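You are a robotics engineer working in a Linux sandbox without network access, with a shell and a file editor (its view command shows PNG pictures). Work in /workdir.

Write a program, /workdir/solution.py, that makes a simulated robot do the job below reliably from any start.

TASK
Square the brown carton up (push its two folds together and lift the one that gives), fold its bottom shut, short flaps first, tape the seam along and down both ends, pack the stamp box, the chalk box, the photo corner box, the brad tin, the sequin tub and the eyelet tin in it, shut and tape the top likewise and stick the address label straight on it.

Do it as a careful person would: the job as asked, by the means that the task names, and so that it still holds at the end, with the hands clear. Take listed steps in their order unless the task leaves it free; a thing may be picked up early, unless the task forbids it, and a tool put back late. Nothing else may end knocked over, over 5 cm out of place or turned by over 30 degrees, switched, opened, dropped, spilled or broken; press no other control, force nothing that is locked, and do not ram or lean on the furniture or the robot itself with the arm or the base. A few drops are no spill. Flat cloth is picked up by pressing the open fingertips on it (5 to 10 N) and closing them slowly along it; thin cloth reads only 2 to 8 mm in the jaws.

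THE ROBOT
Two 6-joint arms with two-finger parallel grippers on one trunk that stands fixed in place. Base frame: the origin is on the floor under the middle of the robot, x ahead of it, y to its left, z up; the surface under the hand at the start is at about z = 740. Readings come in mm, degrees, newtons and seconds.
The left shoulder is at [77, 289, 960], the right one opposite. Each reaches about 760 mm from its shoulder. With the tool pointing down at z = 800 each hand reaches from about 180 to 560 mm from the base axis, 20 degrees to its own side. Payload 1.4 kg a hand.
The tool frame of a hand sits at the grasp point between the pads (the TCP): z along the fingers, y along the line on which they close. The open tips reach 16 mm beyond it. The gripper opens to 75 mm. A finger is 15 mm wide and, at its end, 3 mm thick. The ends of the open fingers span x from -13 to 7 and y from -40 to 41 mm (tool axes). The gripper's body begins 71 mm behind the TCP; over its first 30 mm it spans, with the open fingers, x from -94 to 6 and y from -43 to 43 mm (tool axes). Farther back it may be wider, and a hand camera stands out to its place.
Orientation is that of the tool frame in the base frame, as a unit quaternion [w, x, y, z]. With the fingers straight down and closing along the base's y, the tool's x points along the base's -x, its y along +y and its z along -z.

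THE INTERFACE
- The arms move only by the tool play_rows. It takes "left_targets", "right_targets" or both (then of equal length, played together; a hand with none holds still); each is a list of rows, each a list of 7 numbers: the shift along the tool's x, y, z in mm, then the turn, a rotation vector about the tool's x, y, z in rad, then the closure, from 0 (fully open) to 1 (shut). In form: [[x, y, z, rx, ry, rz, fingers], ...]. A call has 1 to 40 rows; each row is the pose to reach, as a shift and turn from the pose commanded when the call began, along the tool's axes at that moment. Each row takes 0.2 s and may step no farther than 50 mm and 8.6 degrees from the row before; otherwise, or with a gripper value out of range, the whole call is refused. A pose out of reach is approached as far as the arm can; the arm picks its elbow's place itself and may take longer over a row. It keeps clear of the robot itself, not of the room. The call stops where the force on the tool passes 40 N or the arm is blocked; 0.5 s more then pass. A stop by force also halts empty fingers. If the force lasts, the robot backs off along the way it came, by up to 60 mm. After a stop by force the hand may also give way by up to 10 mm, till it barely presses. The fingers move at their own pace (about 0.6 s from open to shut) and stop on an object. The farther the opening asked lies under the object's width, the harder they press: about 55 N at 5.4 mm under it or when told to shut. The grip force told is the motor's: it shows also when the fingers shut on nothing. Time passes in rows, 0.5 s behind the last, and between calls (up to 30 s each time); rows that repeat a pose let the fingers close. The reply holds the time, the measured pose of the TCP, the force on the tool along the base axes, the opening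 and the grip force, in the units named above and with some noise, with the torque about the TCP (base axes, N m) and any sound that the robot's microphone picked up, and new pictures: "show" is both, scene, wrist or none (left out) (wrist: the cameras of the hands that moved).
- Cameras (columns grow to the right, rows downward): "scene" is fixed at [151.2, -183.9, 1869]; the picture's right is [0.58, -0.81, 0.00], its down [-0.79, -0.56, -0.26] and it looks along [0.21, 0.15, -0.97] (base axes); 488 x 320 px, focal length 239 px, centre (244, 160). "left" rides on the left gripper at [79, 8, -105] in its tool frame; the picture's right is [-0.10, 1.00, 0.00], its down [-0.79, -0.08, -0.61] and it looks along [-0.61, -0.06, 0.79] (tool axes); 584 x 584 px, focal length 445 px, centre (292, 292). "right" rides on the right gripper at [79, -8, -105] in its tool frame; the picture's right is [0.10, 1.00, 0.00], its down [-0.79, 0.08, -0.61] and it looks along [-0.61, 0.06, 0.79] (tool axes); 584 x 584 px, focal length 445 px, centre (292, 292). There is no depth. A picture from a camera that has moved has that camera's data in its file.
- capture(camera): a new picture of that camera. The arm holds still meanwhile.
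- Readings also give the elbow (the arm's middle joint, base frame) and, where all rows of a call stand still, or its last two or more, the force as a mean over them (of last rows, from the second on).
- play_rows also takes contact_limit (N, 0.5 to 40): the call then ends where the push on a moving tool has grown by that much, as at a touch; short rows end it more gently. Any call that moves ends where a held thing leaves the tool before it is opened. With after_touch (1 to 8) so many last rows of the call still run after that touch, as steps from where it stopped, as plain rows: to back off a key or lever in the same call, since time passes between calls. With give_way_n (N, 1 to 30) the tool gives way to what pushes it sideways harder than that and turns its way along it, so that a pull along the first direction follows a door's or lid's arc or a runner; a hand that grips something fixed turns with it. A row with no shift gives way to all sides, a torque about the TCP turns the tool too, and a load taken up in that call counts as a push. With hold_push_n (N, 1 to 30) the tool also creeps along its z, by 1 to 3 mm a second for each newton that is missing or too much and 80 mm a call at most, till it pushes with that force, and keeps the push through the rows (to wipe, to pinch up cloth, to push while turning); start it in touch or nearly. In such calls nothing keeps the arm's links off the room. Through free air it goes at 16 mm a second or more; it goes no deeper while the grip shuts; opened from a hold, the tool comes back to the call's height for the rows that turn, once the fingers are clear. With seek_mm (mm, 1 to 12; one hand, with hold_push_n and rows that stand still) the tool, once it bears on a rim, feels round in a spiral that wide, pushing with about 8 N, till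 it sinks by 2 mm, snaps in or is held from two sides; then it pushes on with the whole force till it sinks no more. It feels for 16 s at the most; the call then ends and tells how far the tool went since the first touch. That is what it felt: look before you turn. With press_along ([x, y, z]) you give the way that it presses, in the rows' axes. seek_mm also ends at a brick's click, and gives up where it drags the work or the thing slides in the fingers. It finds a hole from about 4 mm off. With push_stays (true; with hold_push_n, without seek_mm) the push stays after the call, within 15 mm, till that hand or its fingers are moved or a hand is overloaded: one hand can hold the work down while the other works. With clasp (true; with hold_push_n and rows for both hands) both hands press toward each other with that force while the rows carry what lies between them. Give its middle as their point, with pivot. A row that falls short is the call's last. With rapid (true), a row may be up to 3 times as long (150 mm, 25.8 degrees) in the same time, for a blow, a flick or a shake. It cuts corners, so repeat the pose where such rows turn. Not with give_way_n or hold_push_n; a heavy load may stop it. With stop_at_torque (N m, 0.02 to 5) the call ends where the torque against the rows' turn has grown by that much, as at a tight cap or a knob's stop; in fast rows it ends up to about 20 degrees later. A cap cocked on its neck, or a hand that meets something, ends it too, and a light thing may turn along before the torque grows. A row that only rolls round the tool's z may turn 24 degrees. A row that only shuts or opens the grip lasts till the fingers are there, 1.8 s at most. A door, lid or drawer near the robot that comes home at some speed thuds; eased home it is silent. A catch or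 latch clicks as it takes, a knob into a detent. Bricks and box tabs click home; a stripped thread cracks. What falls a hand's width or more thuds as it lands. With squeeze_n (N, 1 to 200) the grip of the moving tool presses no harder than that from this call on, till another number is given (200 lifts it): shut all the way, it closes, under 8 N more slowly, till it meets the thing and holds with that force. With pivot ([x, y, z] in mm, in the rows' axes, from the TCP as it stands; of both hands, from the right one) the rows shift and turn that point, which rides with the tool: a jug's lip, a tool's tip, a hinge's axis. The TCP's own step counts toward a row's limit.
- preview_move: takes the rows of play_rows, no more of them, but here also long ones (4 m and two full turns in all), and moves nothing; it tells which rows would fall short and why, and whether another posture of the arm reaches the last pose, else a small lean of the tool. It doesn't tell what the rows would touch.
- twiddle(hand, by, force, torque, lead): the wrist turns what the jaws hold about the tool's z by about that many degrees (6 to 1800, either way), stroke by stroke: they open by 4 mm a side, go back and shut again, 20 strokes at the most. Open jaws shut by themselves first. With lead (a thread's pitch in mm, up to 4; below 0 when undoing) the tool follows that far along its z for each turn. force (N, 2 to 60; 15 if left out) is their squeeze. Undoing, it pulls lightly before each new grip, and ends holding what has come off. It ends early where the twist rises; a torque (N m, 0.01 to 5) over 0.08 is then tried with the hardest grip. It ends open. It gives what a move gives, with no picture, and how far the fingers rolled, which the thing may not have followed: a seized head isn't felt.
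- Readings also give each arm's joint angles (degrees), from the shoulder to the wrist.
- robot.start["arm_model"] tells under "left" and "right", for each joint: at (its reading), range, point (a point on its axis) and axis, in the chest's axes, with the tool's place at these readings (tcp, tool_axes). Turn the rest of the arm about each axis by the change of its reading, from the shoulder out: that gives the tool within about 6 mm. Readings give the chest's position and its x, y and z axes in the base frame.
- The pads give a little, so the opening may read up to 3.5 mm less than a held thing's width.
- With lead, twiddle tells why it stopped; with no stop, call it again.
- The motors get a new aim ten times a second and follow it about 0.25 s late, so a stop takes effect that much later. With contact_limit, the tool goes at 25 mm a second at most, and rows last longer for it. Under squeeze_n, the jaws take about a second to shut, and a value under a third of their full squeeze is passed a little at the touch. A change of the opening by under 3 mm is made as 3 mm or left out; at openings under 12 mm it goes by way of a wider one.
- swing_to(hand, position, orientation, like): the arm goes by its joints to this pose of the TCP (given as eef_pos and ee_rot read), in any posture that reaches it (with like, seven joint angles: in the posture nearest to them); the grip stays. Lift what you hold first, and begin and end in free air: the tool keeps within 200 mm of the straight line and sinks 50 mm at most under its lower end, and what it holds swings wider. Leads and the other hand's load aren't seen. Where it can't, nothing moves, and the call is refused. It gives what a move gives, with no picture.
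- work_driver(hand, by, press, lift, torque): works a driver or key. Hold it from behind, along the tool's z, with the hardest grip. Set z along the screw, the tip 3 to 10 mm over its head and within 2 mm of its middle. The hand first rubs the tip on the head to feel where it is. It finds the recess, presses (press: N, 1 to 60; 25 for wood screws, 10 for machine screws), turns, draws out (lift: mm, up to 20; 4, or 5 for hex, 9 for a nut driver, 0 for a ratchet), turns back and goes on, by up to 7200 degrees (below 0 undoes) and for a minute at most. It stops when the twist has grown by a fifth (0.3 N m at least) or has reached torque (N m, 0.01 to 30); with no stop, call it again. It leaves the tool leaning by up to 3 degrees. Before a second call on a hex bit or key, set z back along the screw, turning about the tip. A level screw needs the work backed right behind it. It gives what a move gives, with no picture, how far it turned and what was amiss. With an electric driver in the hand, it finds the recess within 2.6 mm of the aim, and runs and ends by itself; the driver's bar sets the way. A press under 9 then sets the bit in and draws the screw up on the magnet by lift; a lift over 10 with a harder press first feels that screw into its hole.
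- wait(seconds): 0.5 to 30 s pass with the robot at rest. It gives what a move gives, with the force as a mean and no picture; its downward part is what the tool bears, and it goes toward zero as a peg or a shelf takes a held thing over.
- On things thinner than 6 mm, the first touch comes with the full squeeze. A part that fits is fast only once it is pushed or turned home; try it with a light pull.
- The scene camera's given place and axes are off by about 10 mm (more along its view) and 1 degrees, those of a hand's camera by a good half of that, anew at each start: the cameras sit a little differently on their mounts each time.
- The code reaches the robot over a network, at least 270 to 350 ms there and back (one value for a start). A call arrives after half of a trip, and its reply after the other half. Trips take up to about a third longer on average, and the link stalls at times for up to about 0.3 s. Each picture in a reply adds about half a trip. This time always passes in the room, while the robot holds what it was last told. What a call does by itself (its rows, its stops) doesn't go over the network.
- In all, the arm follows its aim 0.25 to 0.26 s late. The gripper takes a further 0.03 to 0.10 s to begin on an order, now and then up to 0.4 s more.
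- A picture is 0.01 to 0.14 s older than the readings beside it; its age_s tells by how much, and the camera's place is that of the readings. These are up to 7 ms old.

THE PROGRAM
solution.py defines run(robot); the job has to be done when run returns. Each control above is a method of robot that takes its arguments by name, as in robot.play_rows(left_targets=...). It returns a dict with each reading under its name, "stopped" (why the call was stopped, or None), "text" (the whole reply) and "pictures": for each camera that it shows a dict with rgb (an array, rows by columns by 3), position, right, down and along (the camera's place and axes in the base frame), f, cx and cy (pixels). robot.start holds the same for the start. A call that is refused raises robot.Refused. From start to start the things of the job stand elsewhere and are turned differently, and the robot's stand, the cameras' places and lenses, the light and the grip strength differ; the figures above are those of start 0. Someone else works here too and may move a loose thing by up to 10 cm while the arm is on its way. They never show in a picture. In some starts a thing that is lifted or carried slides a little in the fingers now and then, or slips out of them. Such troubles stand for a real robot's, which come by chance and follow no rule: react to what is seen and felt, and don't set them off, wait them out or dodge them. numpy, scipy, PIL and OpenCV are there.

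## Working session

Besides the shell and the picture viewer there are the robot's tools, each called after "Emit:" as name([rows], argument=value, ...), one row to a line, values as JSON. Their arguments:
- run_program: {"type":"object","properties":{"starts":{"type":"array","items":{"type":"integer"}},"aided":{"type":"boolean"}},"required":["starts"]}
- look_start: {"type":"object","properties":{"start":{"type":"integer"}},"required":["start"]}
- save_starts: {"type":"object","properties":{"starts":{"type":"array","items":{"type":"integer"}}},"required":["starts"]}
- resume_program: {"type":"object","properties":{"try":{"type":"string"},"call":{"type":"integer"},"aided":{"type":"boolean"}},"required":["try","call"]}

Start 0 reads:
time: 0.0
left_eef_pos: [315.3, 107.9, 982.9]
left_ee_rot: [0.002, 0.008, 1.0, -0.003]
left_wrist_force: [-0.5, 0.4, -0.7]
left_moment: [0.0, -0.02, -0.01]
left_width: 75.0
left_grasp_force: 0.2
left_joint angles: [32.7, 18.2, 0.0, 82.6, 78.7, 89.8, 31.9]
left_elbow: [146.0, 243.9, 1211.1]
right_eef_pos: [305.4, -134.4, 954.1]
right_ee_rot: [0.002, -0.005, 1.0, 0.011]
right_wrist_force: [-0.7, -0.6, -0.9]
right_moment: [0.02, 0.0, 0.01]
right_width: 75.0
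right_grasp_force: 0.0
right_joint angles: [29.4, 13.0, 0.0, 96.0, 70.3, 89.0, 28.8]
right_elbow: [128.8, -261.1, 1216.9]
chest position: [-0.1, -0.0, 960.0]
chest axes: [[1.0, 0.0, 0.0], [0.0, 1.0, 0.0], [0.0, 0.0, 1.0]]
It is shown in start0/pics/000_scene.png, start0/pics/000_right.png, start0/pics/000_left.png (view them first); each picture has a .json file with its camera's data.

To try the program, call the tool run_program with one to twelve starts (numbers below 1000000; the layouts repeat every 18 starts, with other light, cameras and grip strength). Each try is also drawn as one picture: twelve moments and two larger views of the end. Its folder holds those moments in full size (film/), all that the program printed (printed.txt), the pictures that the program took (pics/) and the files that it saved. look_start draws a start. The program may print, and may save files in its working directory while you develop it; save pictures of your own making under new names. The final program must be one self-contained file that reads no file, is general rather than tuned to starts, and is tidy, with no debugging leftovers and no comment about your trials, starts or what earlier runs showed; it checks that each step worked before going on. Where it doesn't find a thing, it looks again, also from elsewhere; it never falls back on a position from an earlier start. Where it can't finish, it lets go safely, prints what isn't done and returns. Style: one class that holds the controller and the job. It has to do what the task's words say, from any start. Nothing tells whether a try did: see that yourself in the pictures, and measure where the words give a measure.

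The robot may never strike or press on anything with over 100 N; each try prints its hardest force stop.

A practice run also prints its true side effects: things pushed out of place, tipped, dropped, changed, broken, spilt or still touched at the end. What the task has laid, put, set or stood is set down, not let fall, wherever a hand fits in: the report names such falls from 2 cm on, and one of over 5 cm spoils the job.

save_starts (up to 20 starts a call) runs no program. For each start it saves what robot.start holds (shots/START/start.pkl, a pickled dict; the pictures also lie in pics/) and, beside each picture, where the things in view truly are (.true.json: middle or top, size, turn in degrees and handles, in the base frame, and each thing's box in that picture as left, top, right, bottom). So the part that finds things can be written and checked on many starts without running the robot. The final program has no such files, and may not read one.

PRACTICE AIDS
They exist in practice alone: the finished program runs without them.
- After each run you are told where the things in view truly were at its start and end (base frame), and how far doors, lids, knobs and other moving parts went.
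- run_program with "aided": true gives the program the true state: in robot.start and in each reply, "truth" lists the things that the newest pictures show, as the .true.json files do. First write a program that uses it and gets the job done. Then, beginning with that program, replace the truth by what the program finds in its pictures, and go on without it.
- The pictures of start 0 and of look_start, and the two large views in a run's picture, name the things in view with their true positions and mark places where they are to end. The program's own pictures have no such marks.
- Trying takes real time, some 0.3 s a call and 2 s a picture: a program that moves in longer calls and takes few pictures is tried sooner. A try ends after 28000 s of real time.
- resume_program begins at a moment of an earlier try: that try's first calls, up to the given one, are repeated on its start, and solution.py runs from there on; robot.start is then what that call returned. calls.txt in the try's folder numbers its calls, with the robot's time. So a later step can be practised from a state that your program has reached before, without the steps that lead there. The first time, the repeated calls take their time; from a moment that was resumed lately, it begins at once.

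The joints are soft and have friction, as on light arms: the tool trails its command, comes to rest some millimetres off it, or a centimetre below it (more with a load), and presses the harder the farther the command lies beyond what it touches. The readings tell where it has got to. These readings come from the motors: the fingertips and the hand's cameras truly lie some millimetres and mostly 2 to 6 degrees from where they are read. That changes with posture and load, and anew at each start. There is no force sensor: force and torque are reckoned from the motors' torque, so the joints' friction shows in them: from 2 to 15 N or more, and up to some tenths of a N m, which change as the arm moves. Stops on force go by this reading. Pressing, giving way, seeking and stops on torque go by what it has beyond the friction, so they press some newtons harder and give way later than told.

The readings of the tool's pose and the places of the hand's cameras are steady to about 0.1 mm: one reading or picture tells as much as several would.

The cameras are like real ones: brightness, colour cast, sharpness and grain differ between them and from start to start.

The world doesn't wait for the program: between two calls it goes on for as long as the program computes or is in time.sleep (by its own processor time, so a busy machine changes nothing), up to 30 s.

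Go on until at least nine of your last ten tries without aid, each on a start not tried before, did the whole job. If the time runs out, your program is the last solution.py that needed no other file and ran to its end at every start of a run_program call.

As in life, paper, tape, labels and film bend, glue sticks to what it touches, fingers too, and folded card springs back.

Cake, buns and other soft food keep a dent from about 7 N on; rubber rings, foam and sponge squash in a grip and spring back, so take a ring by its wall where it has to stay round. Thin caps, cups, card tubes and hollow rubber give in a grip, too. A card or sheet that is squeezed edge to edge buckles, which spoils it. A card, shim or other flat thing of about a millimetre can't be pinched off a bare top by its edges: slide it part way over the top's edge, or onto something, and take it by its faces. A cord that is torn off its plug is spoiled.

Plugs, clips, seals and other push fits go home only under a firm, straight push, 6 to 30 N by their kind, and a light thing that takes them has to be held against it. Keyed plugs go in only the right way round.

```bash
cd /workdir; ls -laR . | head -50; cat start0/pics/*.json; nproc; free -g; python3 -c "import cv2, scipy, numpy; print(cv2.__version__, scipy.__version__, numpy.__version__)"; python3 --version
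```

```text
.:
total 16
drwxr-xr-x  4 agent agent 4096 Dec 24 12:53 .
drwxr-xr-x 22 root  root  4096 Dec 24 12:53 ..
drwxr-xr-x  2 agent agent 4096 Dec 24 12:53 pics
drwxr-xr-x  3 agent agent 4096 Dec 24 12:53 start0

./pics:
total 8
drwxr-xr-x 2 agent agent 4096 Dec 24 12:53 .
drwxr-xr-x 4 agent agent 4096 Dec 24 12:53 ..

./start0:
total 12
drwxr-xr-x 3 agent agent 4096 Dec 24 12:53 .
drwxr-xr-x 4 agent agent 4096 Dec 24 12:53 ..
drwxr-xr-x 2 agent agent 4096 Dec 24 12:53 pics

./start0/pics:
total 1308
drwxr-xr-x 2 agent agent   4096 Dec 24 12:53 .
drwxr-xr-x 3 agent agent   4096 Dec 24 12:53 ..
-rw-r--r-- 1 agent agent    197 Jan  1  1970 000_left.json
-rw-r--r-- 1 agent agent 521426 Jan  1  1970 000_left.png
-rw-r--r-- 1 agent agent    197 Jan  1  1970 000_right.json
-rw-r--r-- 1 agent agent 518839 Jan  1  1970 000_right.png
-rw-r--r-- 1 agent agent    196 Jan  1  1970 000_scene.json
-rw-r--r-- 1 agent agent 273535 Jan  1  1970 000_scene.png
{"position": [235.9, 117.3, 1088.4], "right": [0.1135, 0.9935, -0.0057], "down": [0.7832, -0.086, 0.6158], "along": [0.6113, -0.0744, -0.7879], "f": 445.3, "cx": 292.0, "cy": 292.0, "age_s": 0.098}{"position": [226.1, -144.9, 1057.2], "right": [-0.1068, 0.9941, 0.0211], "down": [0.7842, 0.0711, 0.6164], "along": [0.6112, 0.0824, -0.7872], "f": 445.3, "cx": 292.0, "cy": 292.0, "age_s": 0.074}{"position": [151.2, -183.9, 1869.0], "right": [0.5794, -0.815, 0.0], "down": [-0.7871, -0.5596, -0.2594], "along": [0.2114, 0.1503, -0.9658], "f": 238.9, "cx": 244.0, "cy": 160.0, "age_s": 0.078}2
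               total        used        free      shared  buff/cache   available
Mem:               3           0           3           0           0           3
Swap:              0           0           0
4.12.0 1.16.1 2.3.5
Python 3.13.15
```

View /workdir/start0/pics/000_scene.png

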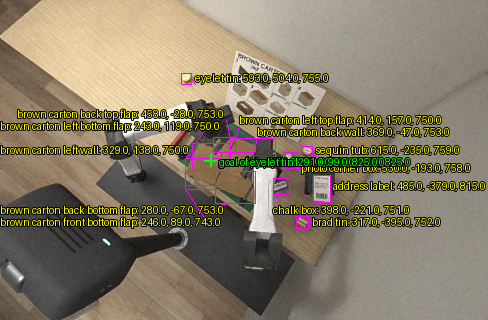

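View /workdir/start0/pics/000_right.png

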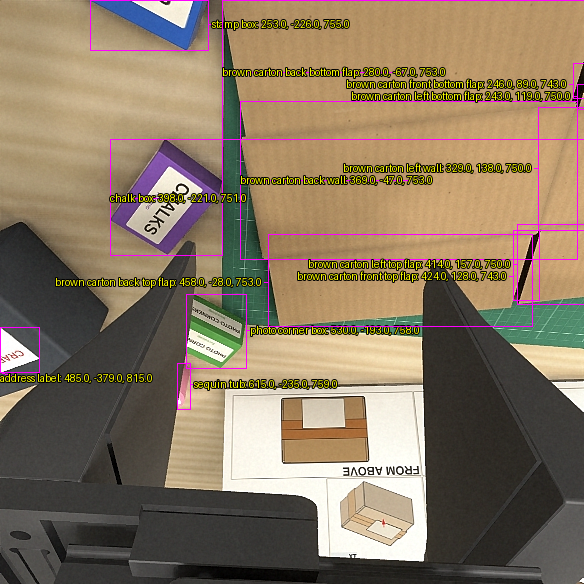

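View /workdir/start0/pics/000_left.png

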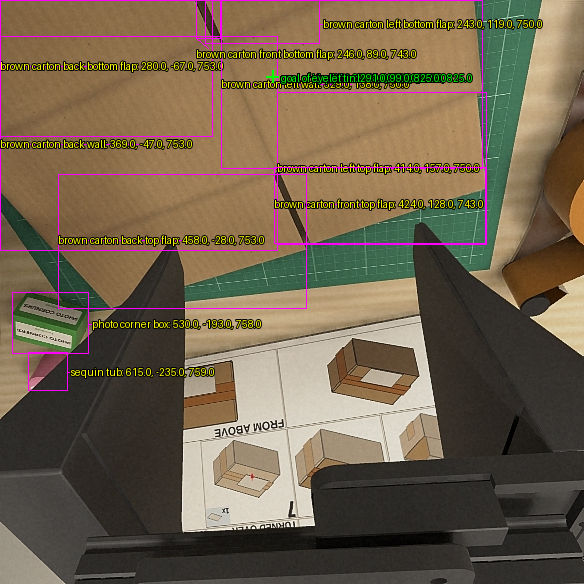

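Emit:
save_starts(starts=[0,1,2,3,4,5,6,7,8,9,10,11,12,13,14,15,16,17])

```text
shots/0: start.pkl, pics/000_scene.true.json, pics/000_right.true.json, pics/000_left.true.json
shots/1: start.pkl, pics/000_scene.true.json, pics/000_right.true.json, pics/000_left.true.json
shots/2: start.pkl, pics/000_scene.true.json, pics/000_right.true.json, pics/000_left.true.json
shots/3: start.pkl, pics/000_scene.true.json, pics/000_right.true.json, pics/000_left.true.json
shots/4: start.pkl, pics/000_scene.true.json, pics/000_right.true.json, pics/000_left.true.json
shots/5: start.pkl, pics/000_scene.true.json, pics/000_right.true.json, pics/000_left.true.json
shots/6: start.pkl, pics/000_scene.true.json, pics/000_right.true.json, pics/000_left.true.json
shots/7: start.pkl, pics/000_scene.true.json, pics/000_right.true.json, pics/000_left.true.json
shots/8: start.pkl, pics/000_scene.true.json, pics/000_right.true.json, pics/000_left.true.json
shots/9: start.pkl, pics/000_scene.true.json, pics/000_right.true.json, pics/000_left.true.json
shots/10: start.pkl, pics/000_scene.true.json, pics/000_right.true.json, pics/000_left.true.json
shots/11: start.pkl, pics/000_scene.true.json, pics/000_right.true.json, pics/000_left.true.json
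shots/12: start.pkl, pics/000_scene.true.json, pics/000_right.true.json, pics/000_left.true.json
shots/13: start.pkl, pics/000_scene.true.json, pics/000_right.true.json, pics/000_left.true.json
shots/14: start.pkl, pics/000_scene.true.json, pics/000_right.true.json, pics/000_left.true.json
shots/15: start.pkl, pics/000_scene.true.json, pics/000_right.true.json, pics/000_left.true.json
shots/16: start.pkl, pics/000_scene.true.json, pics/000_right.true.json, pics/000_left.true.json
shots/17: start.pkl, pics/000_scene.true.json, pics/000_right.true.json, pics/000_left.true.json
```

Emit:
look_start(start=1)

```text
time: 0.0
left_eef_pos: [273.4, 25.6, 956.1]
left_ee_rot: [0.011, 0.008, 1.0, -0.005]
left_wrist_force: [-0.1, -0.8, 0.7]
left_moment: [-0.02, -0.03, 0.01]
left_width: 74.9
left_grasp_force: 0.1
left_joint angles: [47.1, 22.1, 0.0, 83.3, 73.4, 90.6, 46.3]
left_elbow: [141.1, 211.8, 1205.0]
right_eef_pos: [338.8, -302.3, 953.3]
right_ee_rot: [0.008, -0.011, 1.0, 0.004]
right_wrist_force: [0.2, -0.2, 0.0]
right_moment: [0.02, -0.02, 0.04]
right_width: 74.9
right_grasp_force: 0.0
right_joint angles: [-0.5, 10.5, 0.0, 99.1, 69.6, 89.5, -1.8]
right_elbow: [128.2, -301.1, 1220.0]
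chest position: [0.1, -0.0, 960.0]
chest axes: [[1.0, 0.0, 0.0], [0.0, 1.0, 0.0], [0.0, 0.0, 1.0]]
pictures: runs/002_start1/pics/000_scene.png, runs/002_start1/pics/000_right.png, runs/002_start1/pics/000_left.png
```

```bash
cd /workdir; ls -R shots/0; python3 -c "
import json
d=json.load(open('shots/0/pics/000_scene.true.json'))
for k in (d if isinstance(d,list) else d.items()): print(k)
"; python3 -c "
import pickle
d=pickle.load(open('shots/0/start.pkl','rb'))
for k,v in d.items():
    if k=='pictures':
        for c,p in v.items(): print(c,{a:(b if a!='rgb' else b.shape) for a,b in p.items()})
    else: print(k,repr(v))
"
```

```text
shots/0:
pics
start.pkl

shots/0/pics:
000_left.json
000_left.png
000_left.true.json
000_right.json
000_right.png
000_right.true.json
000_scene.json
000_scene.png
000_scene.true.json
('time_s', 0.0)
('things', [{'name': 'stamp box', 'centre': [253.0, -226.0, 755.0], 'size': [78.0, 46.0, 30.0], 'yaw': -111.0, 'tilt': 0, 'foot_top_z': [740.0, 770.0]}, {'name': 'brown carton inside', 'top': [291.0, 99.0, 825.0], 'size': [208.0, 148.0], 'yaw': -78.0}, {'name': 'chalk box', 'centre': [398.0, -221.0, 751.0], 'size': [72.0, 50.0, 22.0], 'yaw': -35.0, 'tilt': 0, 'foot_top_z': [740.0, 762.0], 'box': [273, 178, 289, 194]}, {'name': 'photo corner box', 'centre': [530.0, -193.0, 758.0], 'size': [62.0, 40.0, 34.0], 'yaw': -120.0, 'tilt': 2, 'foot_top_z': [740.0, 776.0], 'box': [283, 152, 297, 168]}, {'name': 'brad tin', 'centre': [317.0, -395.0, 752.0], 'size': [52.0, 52.0, 24.0], 'yaw': 94.0, 'tilt': 0, 'foot_top_z': [740.0, 764.0], 'box': [296, 216, 308, 228]}, {'name': 'sequin tub', 'centre': [615.0, -235.0, 759.0], 'size': [44.0, 44.0, 38.0], 'yaw': 104.0, 'tilt': 0, 'foot_top_z': [740.0, 778.0], 'box': [301, 146, 312, 157]}, {'name': 'eyelet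 tin', 'centre': [593.0, 504.0, 755.0], 'size': [48.0, 48.0, 30.0], 'yaw': -25.0, 'tilt': 0, 'foot_top_z': [740.0, 770.0], 'box': [181, 73, 191, 84]}, {'name': 'address label', 'centre': [485.0, -379.0, 815.0], 'size': [76.0, 114.0, 0.0], 'yaw': -60.0, 'tilt': 0, 'foot_top_z': [814.0, 816.0], 'box': [313, 175, 330, 202]}, {'name': 'brown carton back bottom flap', 'centre': [280.0, -67.0, 753.0], 'handles': [[256.0, -109.0, 753.0]], 'moves': 'turns', 'axis': [0.21, -0.98, 0.0], 'pivot': [320.0, -58.0, 753.0], 'now': 0.0, 'shut_open': [90.0, 0.0], 'box': [215, 171, 255, 203]}, {'name': 'brown carton back wall', 'centre': [369.0, -47.0, 753.0], 'moves': 'turns', 'axis': [-0.98, -0.21, 0.0], 'pivot': [393.0, -155.0, 751.0], 'now': 178.0, 'shut_open': [90.0, 0.0], 'box': [221, 152, 253, 183]}, {'name': 'brown carton left wall', 'centre': [329.0, 138.0, 750.0], 'moves': 'turns', 'axis': [-0.98, -0.21, 0.0], 'pivot': [346.0, 60.0, 751.0], 'now': 2.0, 'shut_open': [90.0, 0.0], 'box': [192, 143, 229, 169]}, {'name': 'brown carton left bottom flap', 'centre': [243.0, 119.0, 750.0], 'handles': [[217.0, 87.0, 751.0]], 'moves': 'turns', 'axis': [0.21, -0.98, 0.03], 'pivot': [283.0, 128.0, 750.0], 'now': 0.0, 'shut_open': [90.0, 0.0], 'box': [185, 158, 221, 185]}, {'name': 'brown carton front bottom flap', 'centre': [246.0, 89.0, 743.0], 'handles': [[207.0, 117.0, 743.0]], 'moves': 'turns', 'axis': [-0.21, 0.98, 0.0], 'pivot': [286.0, 98.0, 743.0], 'now': 0.0, 'shut_open': [90.0, 0.0], 'box': [185, 171, 221, 189]}, {'name': 'brown carton left top flap', 'centre': [414.0, 157.0, 750.0], 'handles': [[445.0, 164.0, 750.0]], 'moves': 'turns', 'axis': [-0.21, 0.98, -0.03], 'pivot': [374.0, 148.0, 750.0], 'now': 0.0, 'shut_open': [90.0, 0.0], 'box': [213, 137, 235, 152]}, {'name': 'brown carton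 front top flap', 'centre': [424.0, 128.0, 743.0], 'handles': [[456.0, 135.0, 743.0]], 'moves': 'turns', 'axis': [0.21, -0.98, 0.0], 'pivot': [384.0, 120.0, 743.0], 'now': 0.0, 'shut_open': [90.0, 0.0]}, {'name': 'brown carton back top flap', 'centre': [458.0, -28.0, 753.0], 'handles': [[490.0, -21.0, 753.0]], 'moves': 'turns', 'axis': [-0.21, 0.98, 0.0], 'pivot': [419.0, -37.0, 753.0], 'now': 0.0, 'shut_open': [90.0, 0.0], 'box': [230, 138, 275, 160]}])
stopped None
text 'time: 0.0\nleft_eef_pos: [315.3, 107.9, 982.9]\nleft_ee_rot: [0.002, 0.008, 1.0, -0.003]\nleft_wrist_force: [-0.5, 0.4, -0.7]\nleft_moment: [0.0, -0.02, -0.01]\nleft_width: 75.0\nleft_grasp_force: 0.2\nleft_joint angles: [32.7, 18.2, 0.0, 82.6, 78.7, 89.8, 31.9]\nleft_elbow: [146.0, 243.9, 1211.1]\nright_eef_pos: [305.4, -134.4, 954.1]\nright_ee_rot: [0.002, -0.005, 1.0, 0.011]\nright_wrist_force: [-0.7, -0.6, -0.9]\nright_moment: [0.02, 0.0, 0.01]\nright_width: 75.0\nright_grasp_force: 0.0\nright_joint angles: [29.4, 13.0, 0.0, 96.0, 70.3, 89.0, 28.8]\nright_elbow: [128.8, -261.1, 1216.9]\nchest position: [-0.1, -0.0, 960.0]\nchest axes: [[1.0, 0.0, 0.0], [0.0, 1.0, 0.0], [0.0, 0.0, 1.0]]'
time 0.0
left_eef_pos [315.3, 107.9, 982.9]
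left_ee_rot [0.002, 0.008, 1.0, -0.003]
left_wrist_force [-0.5, 0.4, -0.7]
left_moment [0.0, -0.02, -0.01]
left_width 75.0
left_grasp_force 0.2
left_joint angles [32.7, 18.2, 0.0, 82.6, 78.7, 89.8, 31.9]
left_elbow [146.0, 243.9, 1211.1]
right_eef_pos [305.4, -134.4, 954.1]
right_ee_rot [0.002, -0.005, 1.0, 0.011]
right_wrist_force [-0.7, -0.6, -0.9]
right_moment [0.02, 0.0, 0.01]
right_width 75.0
right_grasp_force 0.0
right_joint angles [29.4, 13.0, 0.0, 96.0, 70.3, 89.0, 28.8]
right_elbow [128.8, -261.1, 1216.9]
chest position [-0.1, -0.0, 960.0]
chest axes [[1.0, 0.0, 0.0], [0.0, 1.0, 0.0], [0.0, 0.0, 1.0]]
scene {'position': array([ 151.2, -183.9, 1869. ]), 'right': array([ 0.5794, -0.815 ,  0.    ]), 'down': array([-0.7871, -0.5596, -0.2594]), 'along': array([ 0.2114,  0.1503, -0.9658]), 'f': 238.9, 'cx': 244.0, 'cy': 160.0, 'age_s': 0.078, 'rgb': (320, 488, 3)}
right {'position': array([ 226.1, -144.9, 1057.2]), 'right': array([-0.1068,  0.9941,  0.0211]), 'down': array([0.7842, 0.0711, 0.6164]), 'along': array([ 0.6112,  0.0824, -0.7872]), 'f': 445.3, 'cx': 292.0, 'cy': 292.0, 'age_s': 0.074, 'rgb': (584, 584, 3)}
left {'position': array([ 235.9,  117.3, 1088.4]), 'right': array([ 0.1135,  0.9935, -0.0057]), 'down': array([ 0.7832, -0.086 ,  0.6158]), 'along': array([ 0.6113, -0.0744, -0.7879]), 'f': 445.3, 'cx': 292.0, 'cy': 292.0, 'age_s': 0.098, 'rgb': (584, 584, 3)}
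arm_model {'left': {'at': [32.72, 18.25, 0.0, 82.63, 78.74, 89.84, 31.86], 'range': [[-148.0, 173.0], [-88.0, 118.0], [0.0, 0.0], [2.0, 175.0], [-88.0, 88.0], [2.0, 178.0], [-118.0, 118.0]], 'point': [[60.0, 300.0, -40.9], [76.8, 289.2, 0.0], [76.8, 289.2, 0.0], [146.4, 244.5, 250.7], [358.3, 108.3, 263.4], [391.9, 86.7, 189.7], [358.9, 107.8, 154.1]], 'axis': [[0.0, 0.0, -1.0], [0.5406, 0.8413, 0.0], [0.0, 0.0, 0.0], [0.5406, 0.8413, 0.0], [0.5406, 0.8413, 0.0], [0.8413, -0.5406, 0.0067], [-0.0041, 0.0059, 1.0]], 'slides': [False, False, False, False, False, False, False], 'tcp': [315.4, 107.7, 22.9], 'tool_axes': [[-0.9999, 0.015, -0.0042], [0.015, 0.9999, -0.0058], [0.0041, -0.0059, -1.0]]}, 'right': {'at': [29.35, 12.96, 0.0, 95.95, 70.29, 89.01, 28.78], 'range': [[-148.0, 173.0], [-88.0, 118.0], [0.0, 0.0], [2.0, 175.0], [-88.0, 88.0], [2.0, 178.0], [-118.0, 118.0]], 'point': [[60.0, -300.0, -40.9], [77.4, -290.2, 0.0], [77.4, -290.2, 0.0], [129.0, -261.1, 257.3], [348.0, -138.0, 234.6], [383.3, -118.1, 161.2], [349.0, -136.7, 125.3]], 'axis': [[0.0, 0.0, 1.0], [-0.4902, 0.8716, 0.0], [0.0, 0.0, 0.0], [-0.4902, 0.8716, 0.0], [-0.4902, 0.8716, 0.0], [-0.8715, -0.4902, -0.014], [0.0037, 0.0218, -0.9998]], 'slides': [False, False, False, False, False, False, False], 'tcp': [305.5, -134.3, -5.8], 'tool_axes': [[-0.9999, -0.0101, -0.004], [-0.0102, 0.9997, 0.0218], [0.0037, 0.0218, -0.9998]]}}
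```

```bash
cd /workdir; mkdir -p v; python3 -c "
import pickle, numpy as np, cv2
ims=[]
for s in range(18):
    d=pickle.load(open(f'shots/{s}/start.pkl','rb'))
    im=d['pictures']['scene']['rgb'][:,:,::-1].copy()
    cv2.putText(im,str(s),(5,20),0,0.7,(0,0,255),2)
    ims.append(im)
for j in range(2):
    rows=[np.hstack(ims[j*9+i*3:j*9+i*3+3]) for i in range(3)]
    cv2.imwrite(f'v/scenes{j}.png',np.vstack(rows))
"
```

```text
(no output)
```

View /workdir/v/scenes0.png

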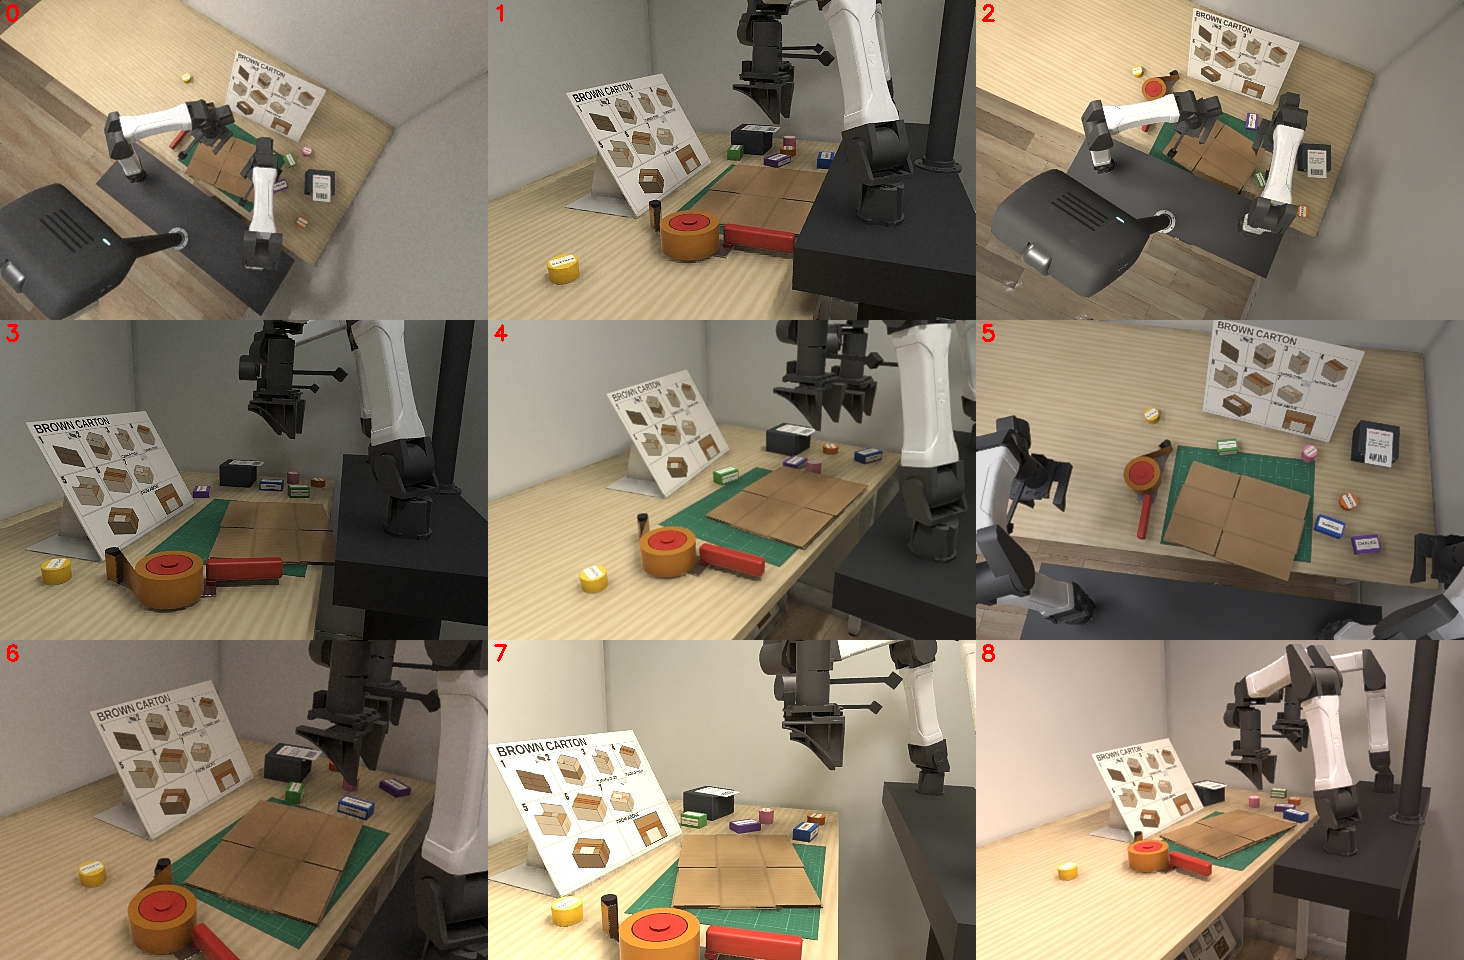

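View /workdir/v/scenes1.png

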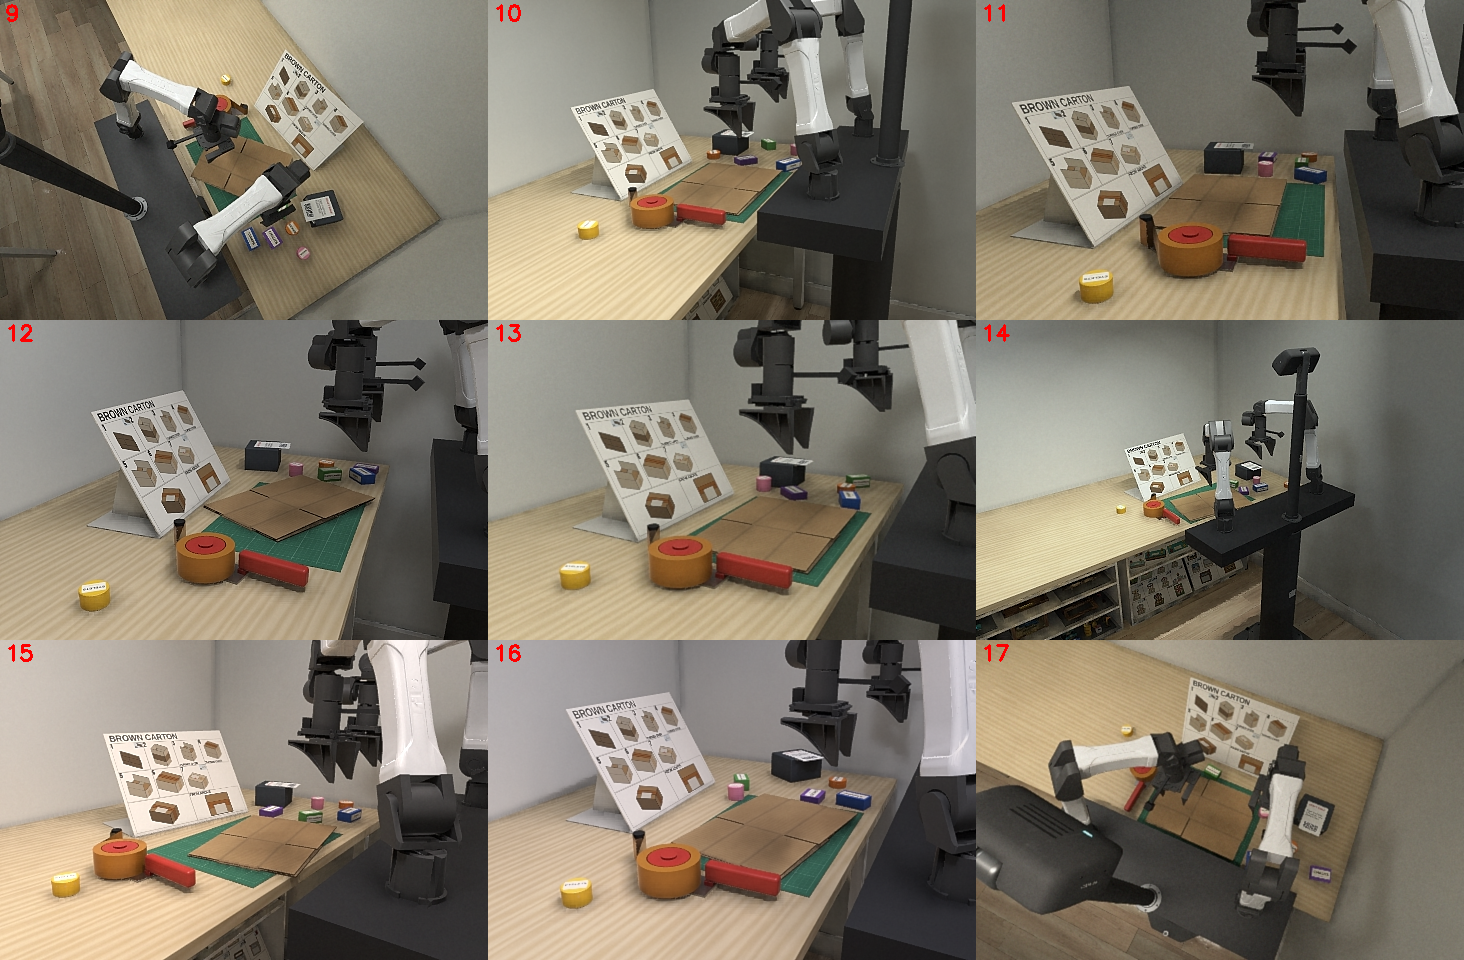

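```bash
cd /workdir; cat > truth_tab.py <<'E'
import json,pickle,numpy as np
for s in range(18):
    T={}
    for c in ['scene','left','right']:
        for t in json.load(open(f'shots/{s}/pics/000_{c}.true.json'))['things']:
            T.setdefault(t['name'],t)
    d=pickle.load(open(f'shots/{s}/start.pkl','rb'))
    print('== start',s, 'L',d['left_eef_pos'],'R',d['right_eef_pos'],'chest',d['chest position'], 'shoulder',d['arm_model']['left']['point'][0])
    out=[]
    for n,t in T.items():
        if 'brown carton' in n and 'inside' not in n and n not in ('brown carton back wall','brown carton left wall'): continue
        p=t.get('centre',t.get('top'))
        out.append(f"{n.replace('brown carton','bc')}:{[int(x) for x in p]} y{t.get('yaw',t.get('axis'))}"+(f" sz{t['size']}" if (s<2 or 'inside' in n) and 'size' in t else ''))
    print('  ','; '.join(out))
E
python3 truth_tab.py
```

```text
== start 0 L [315.3, 107.9, 982.9] R [305.4, -134.4, 954.1] chest [-0.1, -0.0, 960.0] shoulder [60.0, 300.0, -40.9]
   stamp box:[253, -226, 755] y-111.0 sz[78.0, 46.0, 30.0]; bc inside:[291, 99, 825] y-78.0 sz[208.0, 148.0]; chalk box:[398, -221, 751] y-35.0 sz[72.0, 50.0, 22.0]; photo corner box:[530, -193, 758] y-120.0 sz[62.0, 40.0, 34.0]; brad tin:[317, -395, 752] y94.0 sz[52.0, 52.0, 24.0]; sequin tub:[615, -235, 759] y104.0 sz[44.0, 44.0, 38.0]; eyelet tin:[593, 504, 755] y-25.0 sz[48.0, 48.0, 30.0]; address label:[485, -379, 815] y-60.0 sz[76.0, 114.0, 0.0]; bc back wall:[369, -47, 753] y[-0.98, -0.21, 0.0]; bc left wall:[329, 138, 750] y[-0.98, -0.21, 0.0]
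== start 1 L [273.4, 25.6, 956.1] R [338.8, -302.3, 953.3] chest [0.1, -0.0, 960.0] shoulder [60.0, 300.0, -40.9]
   stamp box:[219, -313, 755] y95.0 sz[78.0, 46.0, 30.0]; bc inside:[280, 70, 825] y-90.0 sz[208.0, 148.0]; chalk box:[358, -280, 751] y-110.0 sz[72.0, 50.0, 22.0]; photo corner box:[498, -302, 757] y98.0 sz[62.0, 40.0, 34.0]; brad tin:[348, -384, 752] y-78.0 sz[52.0, 52.0, 24.0]; sequin tub:[362, -471, 759] y23.0 sz[44.0, 44.0, 38.0]; eyelet tin:[542, 438, 755] y54.0 sz[48.0, 48.0, 30.0]; address label:[445, -408, 815] y-90.0 sz[76.0, 114.0, 0.0]; bc left wall:[325, 100, 750] y[-1.0, 0.0, 0.0]; bc back wall:[325, -90, 753] y[-1.0, 0.0, 0.0]; label feeder:[471, -408, 777] y-90.0 sz[120.0, 118.0, 75.0]
== start 2 L [274.9, 27.0, 955.8] R [306.9, -247.9, 1023.0] chest [-0.0, 0.1, 960.0] shoulder [60.0, 300.0, -40.9]
   bc inside:[269, 35, 825] y-100.0 sz[208.0, 148.0]; chalk box:[492, -150, 752] y15.0; photo corner box:[266, -284, 757] y-134.0; brad tin:[214, -496, 752] y18.0; sequin tub:[471, -332, 759] y52.0; eyelet tin:[498, 423, 755] y-52.0; address label:[412, -466, 815] y-69.0; bc left wall:[318, 57, 750] y[-0.98, 0.18, 0.0]; bc back wall:[284, -130, 753] y[-0.98, 0.18, 0.0]
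== start 3 L [272.0, 37.6, 983.3] R [344.4, -257.8, 954.0] chest [0.0, 0.1, 960.0] shoulder [60.0, 300.0, -40.9]
   stamp box:[389, -346, 755] y-177.0; bc inside:[250, 106, 825] y-80.0 sz[208.0, 148.0]; chalk box:[588, -211, 751] y-75.0; photo corner box:[292, -281, 757] y-161.0; brad tin:[242, -440, 752] y110.0; sequin tub:[332, -457, 759] y123.0; eyelet tin:[638, 382, 755] y112.0; address label:[489, -401, 815] y-88.0; bc back wall:[321, -44, 753] y[-0.99, -0.17, 0.0]; bc left wall:[289, 144, 750] y[-0.99, -0.17, 0.0]
== start 4 L [310.5, 126.4, 996.0] R [312.3, -115.5, 954.9] chest [0.2, -0.0, 960.0] shoulder [60.0, 300.0, -40.9]
   stamp box:[368, -372, 755] y-114.0; bc inside:[386, 121, 825] y-91.0 sz[208.0, 148.0]; chalk box:[536, -197, 751] y-91.0; photo corner box:[649, 14, 758] y-108.0; brad tin:[497, -379, 752] y-57.0; sequin tub:[464, -174, 759] y63.0; eyelet tin:[569, 547, 755] y162.0; address label:[600, -330, 815] y-92.0; bc back wall:[427, -40, 753] y[-1.0, 0.03, 0.0]; bc left wall:[431, 150, 750] y[-1.0, 0.03, 0.0]
== start 5 L [289.2, 413.5, 951.5] R [222.3, -502.5, 951.1] chest [0.0, -0.1, 959.9] shoulder [60.0, 300.0, -40.9]
   stamp box:[375, -326, 755] y76.0; bc inside:[342, 30, 825] y-101.0 sz[208.0, 148.0]; chalk box:[336, -433, 751] y-77.0; photo corner box:[589, 1, 758] y-76.0; brad tin:[458, -380, 752] y-150.0; sequin tub:[598, -255, 760] y132.0; eyelet tin:[671, 257, 755] y134.0; address label:[618, -450, 815] y-94.0; red tape gun:[421, 232, 769] y1.0; bc left wall:[391, 51, 750] y[-0.98, 0.19, 0.0]; bc back wall:[355, -135, 753] y[-0.98, 0.19, 0.0]
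== start 6 L [258.5, 92.6, 994.9] R [321.5, -233.0, 980.6] chest [-0.1, 0.1, 960.0] shoulder [60.0, 300.0, -40.9]
   stamp box:[370, -229, 755] y179.0; bc inside:[366, 109, 825] y-80.0 sz[208.0, 148.0]; chalk box:[332, -416, 751] y-32.0; photo corner box:[531, -206, 758] y-72.0; brad tin:[527, -468, 752] y127.0; sequin tub:[438, -360, 759] y22.0; eyelet tin:[667, 333, 755] y-106.0; address label:[597, -345, 815] y-79.0; bc left wall:[405, 146, 750] y[-0.98, -0.17, 0.0]; bc back wall:[438, -41, 753] y[-0.98, -0.17, 0.0]
== start 7 L [306.4, 129.0, 1001.8] R [312.9, -112.7, 955.1] chest [-0.1, 0.1, 960.0] shoulder [60.0, 300.0, -40.9]
   stamp box:[370, -193, 755] y-103.0; bc inside:[424, 126, 825] y-74.0 sz[208.0, 148.0]; chalk box:[536, -210, 751] y43.0; photo corner box:[683, -207, 757] y166.0; brad tin:[350, -332, 752] y-103.0; sequin tub:[492, -299, 759] y-82.0; eyelet tin:[712, 353, 755] y77.0; address label:[647, -326, 815] y-109.0; bc left wall:[458, 168, 750] y[-0.96, -0.28, 0.0]; bc back wall:[512, -15, 753] y[-0.96, -0.28, 0.0]
== start 8 L [309.4, 117.5, 954.4] R [322.4, -232.4, 1003.8] chest [-0.1, -0.1, 959.8] shoulder [60.0, 300.0, -40.9]
   stamp box:[333, -220, 755] y-19.0; bc inside:[457, 100, 825] y-106.0 sz[208.0, 148.0]; chalk box:[406, -310, 751] y7.0; photo corner box:[498, -488, 757] y-173.0; brad tin:[406, -416, 752] y-1.0; sequin tub:[533, -311, 759] y54.0; eyelet tin:[691, 493, 755] y92.0; address label:[709, -276, 815] y-106.0; bc left wall:[508, 116, 750] y[-0.96, 0.28, 0.0]; bc back wall:[454, -66, 753] y[-0.96, 0.28, 0.0]
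== start 9 L [268.7, 37.7, 955.3] R [320.3, -234.9, 993.4] chest [-0.2, 0.1, 960.1] shoulder [60.0, 300.0, -40.9]
   stamp box:[277, -289, 755] y-93.0; bc inside:[310, 31, 825] y-52.0 sz[208.0, 148.0]; chalk box:[353, -326, 751] y-87.0; photo corner box:[440, -252, 758] y46.0; brad tin:[441, -333, 752] y94.0; sequin tub:[425, -429, 759] y6.0; eyelet tin:[541, 438, 755] y102.0; address label:[553, -318, 815] y-107.0; bc left wall:[327, 82, 750] y[-0.79, -0.62, 0.0]; bc back wall:[444, -67, 753] y[-0.79, -0.62, 0.0]
== start 10 L [312.5, 124.8, 953.7] R [299.2, -144.1, 1004.1] chest [0.2, 0.1, 960.1] shoulder [60.0, 300.0, -40.9]
   stamp box:[292, -210, 756] y-115.0; bc inside:[380, 120, 825] y-90.0 sz[208.0, 148.0]; chalk box:[455, -221, 752] y52.0; photo corner box:[447, -447, 757] y-46.0; brad tin:[598, -246, 752] y-57.0; sequin tub:[318, -399, 759] y-71.0; eyelet tin:[584, 459, 755] y-74.0; address label:[545, -358, 815] y-90.0; bc left wall:[425, 150, 750] y[-1.0, 0.0, 0.0]; bc back wall:[425, -40, 753] y[-1.0, 0.0, 0.0]
== start 11 L [275.8, 17.7, 981.6] R [285.9, -274.6, 1023.0] chest [-0.1, 0.1, 959.8] shoulder [60.0, 300.0, -40.9]
   stamp box:[255, -267, 756] y-34.0; bc inside:[401, 47, 825] y-90.0 sz[208.0, 148.0]; chalk box:[400, -475, 751] y-94.0; photo corner box:[284, -368, 757] y-89.0; brad tin:[267, -501, 752] y26.0; sequin tub:[385, -295, 759] y-32.0; eyelet tin:[542, 408, 755] y28.0; address label:[486, -343, 815] y-85.0; bc left wall:[445, 77, 750] y[-1.0, 0.0, 0.0]; bc back wall:[446, -113, 753] y[-1.0, 0.0, 0.0]
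== start 12 L [314.0, 114.3, 954.4] R [307.6, -122.0, 977.1] chest [0.0, -0.0, 960.1] shoulder [60.0, 300.0, -40.9]
   stamp box:[353, -275, 755] y127.0; bc inside:[491, 105, 825] y-117.0 sz[208.0, 148.0]; chalk box:[351, -366, 751] y-7.0; photo corner box:[447, -244, 757] y-142.0; brad tin:[480, -356, 752] y-13.0; sequin tub:[553, -240, 759] y161.0; eyelet tin:[670, 567, 755] y40.0; address label:[653, -304, 815] y-78.0; bc back wall:[460, -58, 753] y[-0.89, 0.45, 0.0]; bc left wall:[545, 112, 750] y[-0.89, 0.45, 0.0]
== start 13 L [352.3, 180.3, 954.3] R [250.6, -102.4, 1012.1] chest [0.2, 0.2, 960.1] shoulder [60.0, 300.0, -40.9]
   stamp box:[331, -165, 756] y-69.0; bc inside:[380, 170, 825] y-90.0 sz[208.0, 148.0]; chalk box:[490, -179, 751] y-44.0; photo corner box:[358, -383, 757] y-137.0; brad tin:[370, -288, 752] y91.0; sequin tub:[595, -206, 759] y71.0; eyelet tin:[623, 488, 755] y-158.0; address label:[545, -308, 815] y-90.0; bc left wall:[425, 200, 750] y[-1.0, 0.0, 0.0]; bc back wall:[425, 10, 753] y[-1.0, 0.0, 0.0]
== start 14 L [307.3, 139.6, 954.1] R [290.1, -164.4, 1022.7] chest [0.0, 0.1, 960.0] shoulder [60.0, 300.0, -40.9]
   stamp box:[444, -289, 755] y-103.0; bc inside:[446, 130, 825] y-101.0 sz[208.0, 148.0]; chalk box:[474, -189, 752] y-35.0; photo corner box:[580, -195, 758] y-158.0; sequin tub:[525, -338, 759] y179.0; eyelet tin:[693, 461, 755] y10.0; address label:[610, -375, 815] y-91.0; bc left wall:[496, 151, 750] y[-0.98, 0.19, 0.0]; bc back wall:[460, -36, 753] y[-0.98, 0.19, 0.0]
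== start 15 L [274.1, 30.1, 956.1] R [295.1, -264.1, 953.1] chest [0.0, 0.2, 960.1] shoulder [60.0, 300.0, -40.9]
   stamp box:[415, -396, 755] y-94.0; bc inside:[429, 29, 825] y-79.0 sz[208.0, 148.0]; chalk box:[637, -282, 751] y91.0; photo corner box:[495, -282, 757] y-118.0; brad tin:[481, -530, 752] y-146.0; sequin tub:[560, -465, 759] y-102.0; eyelet tin:[629, 436, 755] y-117.0; address label:[685, -430, 815] y-74.0; bc left wall:[467, 67, 750] y[-0.98, -0.19, 0.0]; bc back wall:[502, -120, 753] y[-0.98, -0.19, 0.0]
== start 16 L [267.9, 61.9, 954.7] R [230.9, -489.5, 951.9] chest [0.1, 0.0, 960.0] shoulder [60.0, 300.0, -40.9]
   stamp box:[303, -273, 755] y-13.0; bc inside:[398, 67, 825] y-98.0 sz[208.0, 148.0]; chalk box:[409, -263, 752] y91.0; photo corner box:[631, -279, 757] y-57.0; brad tin:[383, -420, 752] y-87.0; sequin tub:[600, -182, 760] y-162.0; eyelet tin:[598, 393, 755] y-142.0; address label:[504, -451, 815] y-124.0; bc left wall:[447, 90, 750] y[-0.99, 0.15, 0.0]; bc back wall:[419, -98, 753] y[-0.99, 0.15, 0.0]
== start 17 L [265.7, 52.2, 956.3] R [313.0, -245.0, 1008.9] chest [-0.1, -0.0, 960.0] shoulder [60.0, 300.0, -40.9]
   stamp box:[215, -266, 755] y18.0; bc inside:[280, 70, 825] y-90.0 sz[208.0, 148.0]; chalk box:[278, -507, 751] y-77.0; photo corner box:[487, 21, 758] y83.0; brad tin:[326, -375, 752] y-107.0; sequin tub:[413, -235, 760] y-68.0; eyelet tin:[517, 445, 755] y-70.0; address label:[445, -408, 815] y-90.0; bc left wall:[325, 100, 750] y[-1.0, 0.0, 0.0]; bc back wall:[325, -90, 753] y[-1.0, 0.0, 0.0]
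```

```bash
cd /workdir; python3 -c "
import json
for s in [1,5]:
  T={}
  for c in ['scene','left','right']:
    for t in json.load(open(f'shots/{s}/pics/000_{c}.true.json'))['things']:
        T.setdefault(t['name'],t)
  for n,t in T.items():
    if 'carton' in n or 'tape' in n or 'label' in n: print(s,t)
"
python3 -c "
import pickle, numpy as np, cv2
d=pickle.load(open(f'shots/5/start.pkl','rb'))
cv2.imwrite('v/a.png',np.hstack([d['pictures'][c]['rgb'][:,:,::-1] for c in ['left','right']]))
"
```

```text
1 {'name': 'brown carton', 'centre': [325.0, 70.0, 743.0], 'size': [220.0, 101.0, 4.0], 'yaw': -90.0, 'tilt': 0, 'foot_top_z': [741.0, 745.0]}
1 {'name': 'brown carton inside', 'top': [280.0, 70.0, 825.0], 'size': [208.0, 148.0], 'yaw': -90.0}
1 {'name': 'address label', 'centre': [445.0, -408.0, 815.0], 'size': [76.0, 114.0, 0.0], 'yaw': -90.0, 'tilt': 0, 'foot_top_z': [814.0, 816.0], 'box': [253, 125, 293, 132]}
1 {'name': 'brown carton front bottom flap', 'centre': [234.0, 70.0, 743.0], 'handles': [[201.0, 106.0, 743.0]], 'moves': 'turns', 'axis': [0.0, 1.0, 0.0], 'pivot': [274.0, 70.0, 743.0], 'now': 0.0, 'shut_open': [90.0, 0.0]}
1 {'name': 'brown carton left bottom flap', 'centre': [238.0, 100.0, 750.0], 'handles': [[205.0, 74.0, 751.0]], 'moves': 'turns', 'axis': [0.0, -1.0, 0.03], 'pivot': [278.0, 100.0, 750.0], 'now': 0.0, 'shut_open': [90.0, 0.0], 'box': [274, 199, 325, 236]}
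1 {'name': 'brown carton left wall', 'centre': [325.0, 100.0, 750.0], 'moves': 'turns', 'axis': [-1.0, 0.0, 0.0], 'pivot': [325.0, 20.0, 751.0], 'now': 2.0, 'shut_open': [90.0, 0.0], 'box': [231, 194, 292, 228]}
1 {'name': 'brown carton back bottom flap', 'centre': [234.0, -90.0, 753.0], 'handles': [[201.0, -126.0, 753.0]], 'moves': 'turns', 'axis': [0.0, -1.0, 0.0], 'pivot': [274.0, -90.0, 753.0], 'now': 0.0, 'shut_open': [90.0, 0.0], 'box': [293, 171, 339, 203]}
1 {'name': 'brown carton back wall', 'centre': [325.0, -90.0, 753.0], 'moves': 'turns', 'axis': [-1.0, 0.0, 0.0], 'pivot': [325.0, -200.0, 751.0], 'now': 178.0, 'shut_open': [90.0, 0.0], 'box': [251, 167, 312, 199]}
1 {'name': 'label feeder', 'centre': [471.0, -408.0, 777.0], 'size': [120.0, 118.0, 75.0], 'yaw': -90.0, 'tilt': 0, 'foot_top_z': [740.0, 815.0], 'box': [243, 124, 287, 156]}
1 {'name': 'brown carton left top flap', 'centre': [412.0, 100.0, 750.0], 'handles': [[445.0, 100.0, 750.0]], 'moves': 'turns', 'axis': [0.0, 1.0, -0.03], 'pivot': [372.0, 100.0, 750.0], 'now': 0.0, 'shut_open': [90.0, 0.0], 'box': [202, 190, 253, 220]}
5 {'name': 'brown carton inside', 'top': [342.0, 30.0, 825.0], 'size': [208.0, 148.0], 'yaw': -101.0}
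5 {'name': 'address label', 'centre': [618.0, -450.0, 815.0], 'size': [76.0, 114.0, 0.0], 'yaw': -94.0, 'tilt': 0, 'foot_top_z': [814.0, 816.0], 'box': [389, 108, 417, 147]}
5 {'name': 'red tape gun', 'centre': [421.0, 232.0, 769.0], 'size': [307.0, 125.0, 58.0], 'yaw': 1.0, 'tilt': 0, 'foot_top_z': [740.0, 798.0], 'handles': [[328.0, 213.0, 769.0]], 'box': [147, 119, 197, 220]}
5 {'name': 'brown carton left bottom flap', 'centre': [306.0, 68.0, 750.0], 'handles': [[269.0, 49.0, 751.0]], 'moves': 'turns', 'axis': [-0.19, -0.98, 0.03], 'pivot': [346.0, 60.0, 750.0], 'now': 0.0, 'shut_open': [90.0, 0.0], 'box': [187, 193, 246, 235]}
5 {'name': 'brown carton right wall', 'centre': [349.0, -165.0, 746.0], 'moves': 'turns', 'axis': [-0.98, 0.19, 0.0], 'pivot': [364.0, -86.0, 745.0], 'now': 2.0, 'shut_open': [90.0, 0.0]}
5 {'name': 'brown carton left wall', 'centre': [391.0, 51.0, 750.0], 'moves': 'turns', 'axis': [-0.98, 0.19, 0.0], 'pivot': [376.0, -27.0, 751.0], 'now': 2.0, 'shut_open': [90.0, 0.0], 'box': [196, 164, 257, 209]}
5 {'name': 'brown carton front bottom flap', 'centre': [296.0, 39.0, 743.0], 'handles': [[271.0, 81.0, 743.0]], 'moves': 'turns', 'axis': [0.19, 0.98, 0.0], 'pivot': [336.0, 31.0, 743.0], 'now': 0.0, 'shut_open': [90.0, 0.0], 'box': [187, 211, 255, 243]}
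5 {'name': 'brown carton back bottom flap', 'centre': [265.0, -118.0, 753.0], 'handles': [[227.0, -146.0, 753.0]], 'moves': 'turns', 'axis': [-0.19, -0.98, 0.0], 'pivot': [305.0, -125.0, 753.0], 'now': 0.0, 'shut_open': [90.0, 0.0], 'box': [239, 211, 319, 261]}
5 {'name': 'brown carton right top flap', 'centre': [435.0, -182.0, 746.0], 'handles': [[466.0, -188.0, 746.0]], 'moves': 'turns', 'axis': [-0.19, -0.98, 0.03], 'pivot': [395.0, -174.0, 746.0], 'now': -0.0, 'shut_open': [90.0, 0.0]}
5 {'name': 'brown carton back wall', 'centre': [355.0, -135.0, 753.0], 'moves': 'turns', 'axis': [-0.98, 0.19, 0.0], 'pivot': [333.0, -243.0, 751.0], 'now': 178.0, 'shut_open': [90.0, 0.0], 'box': [247, 178, 329, 234]}
```

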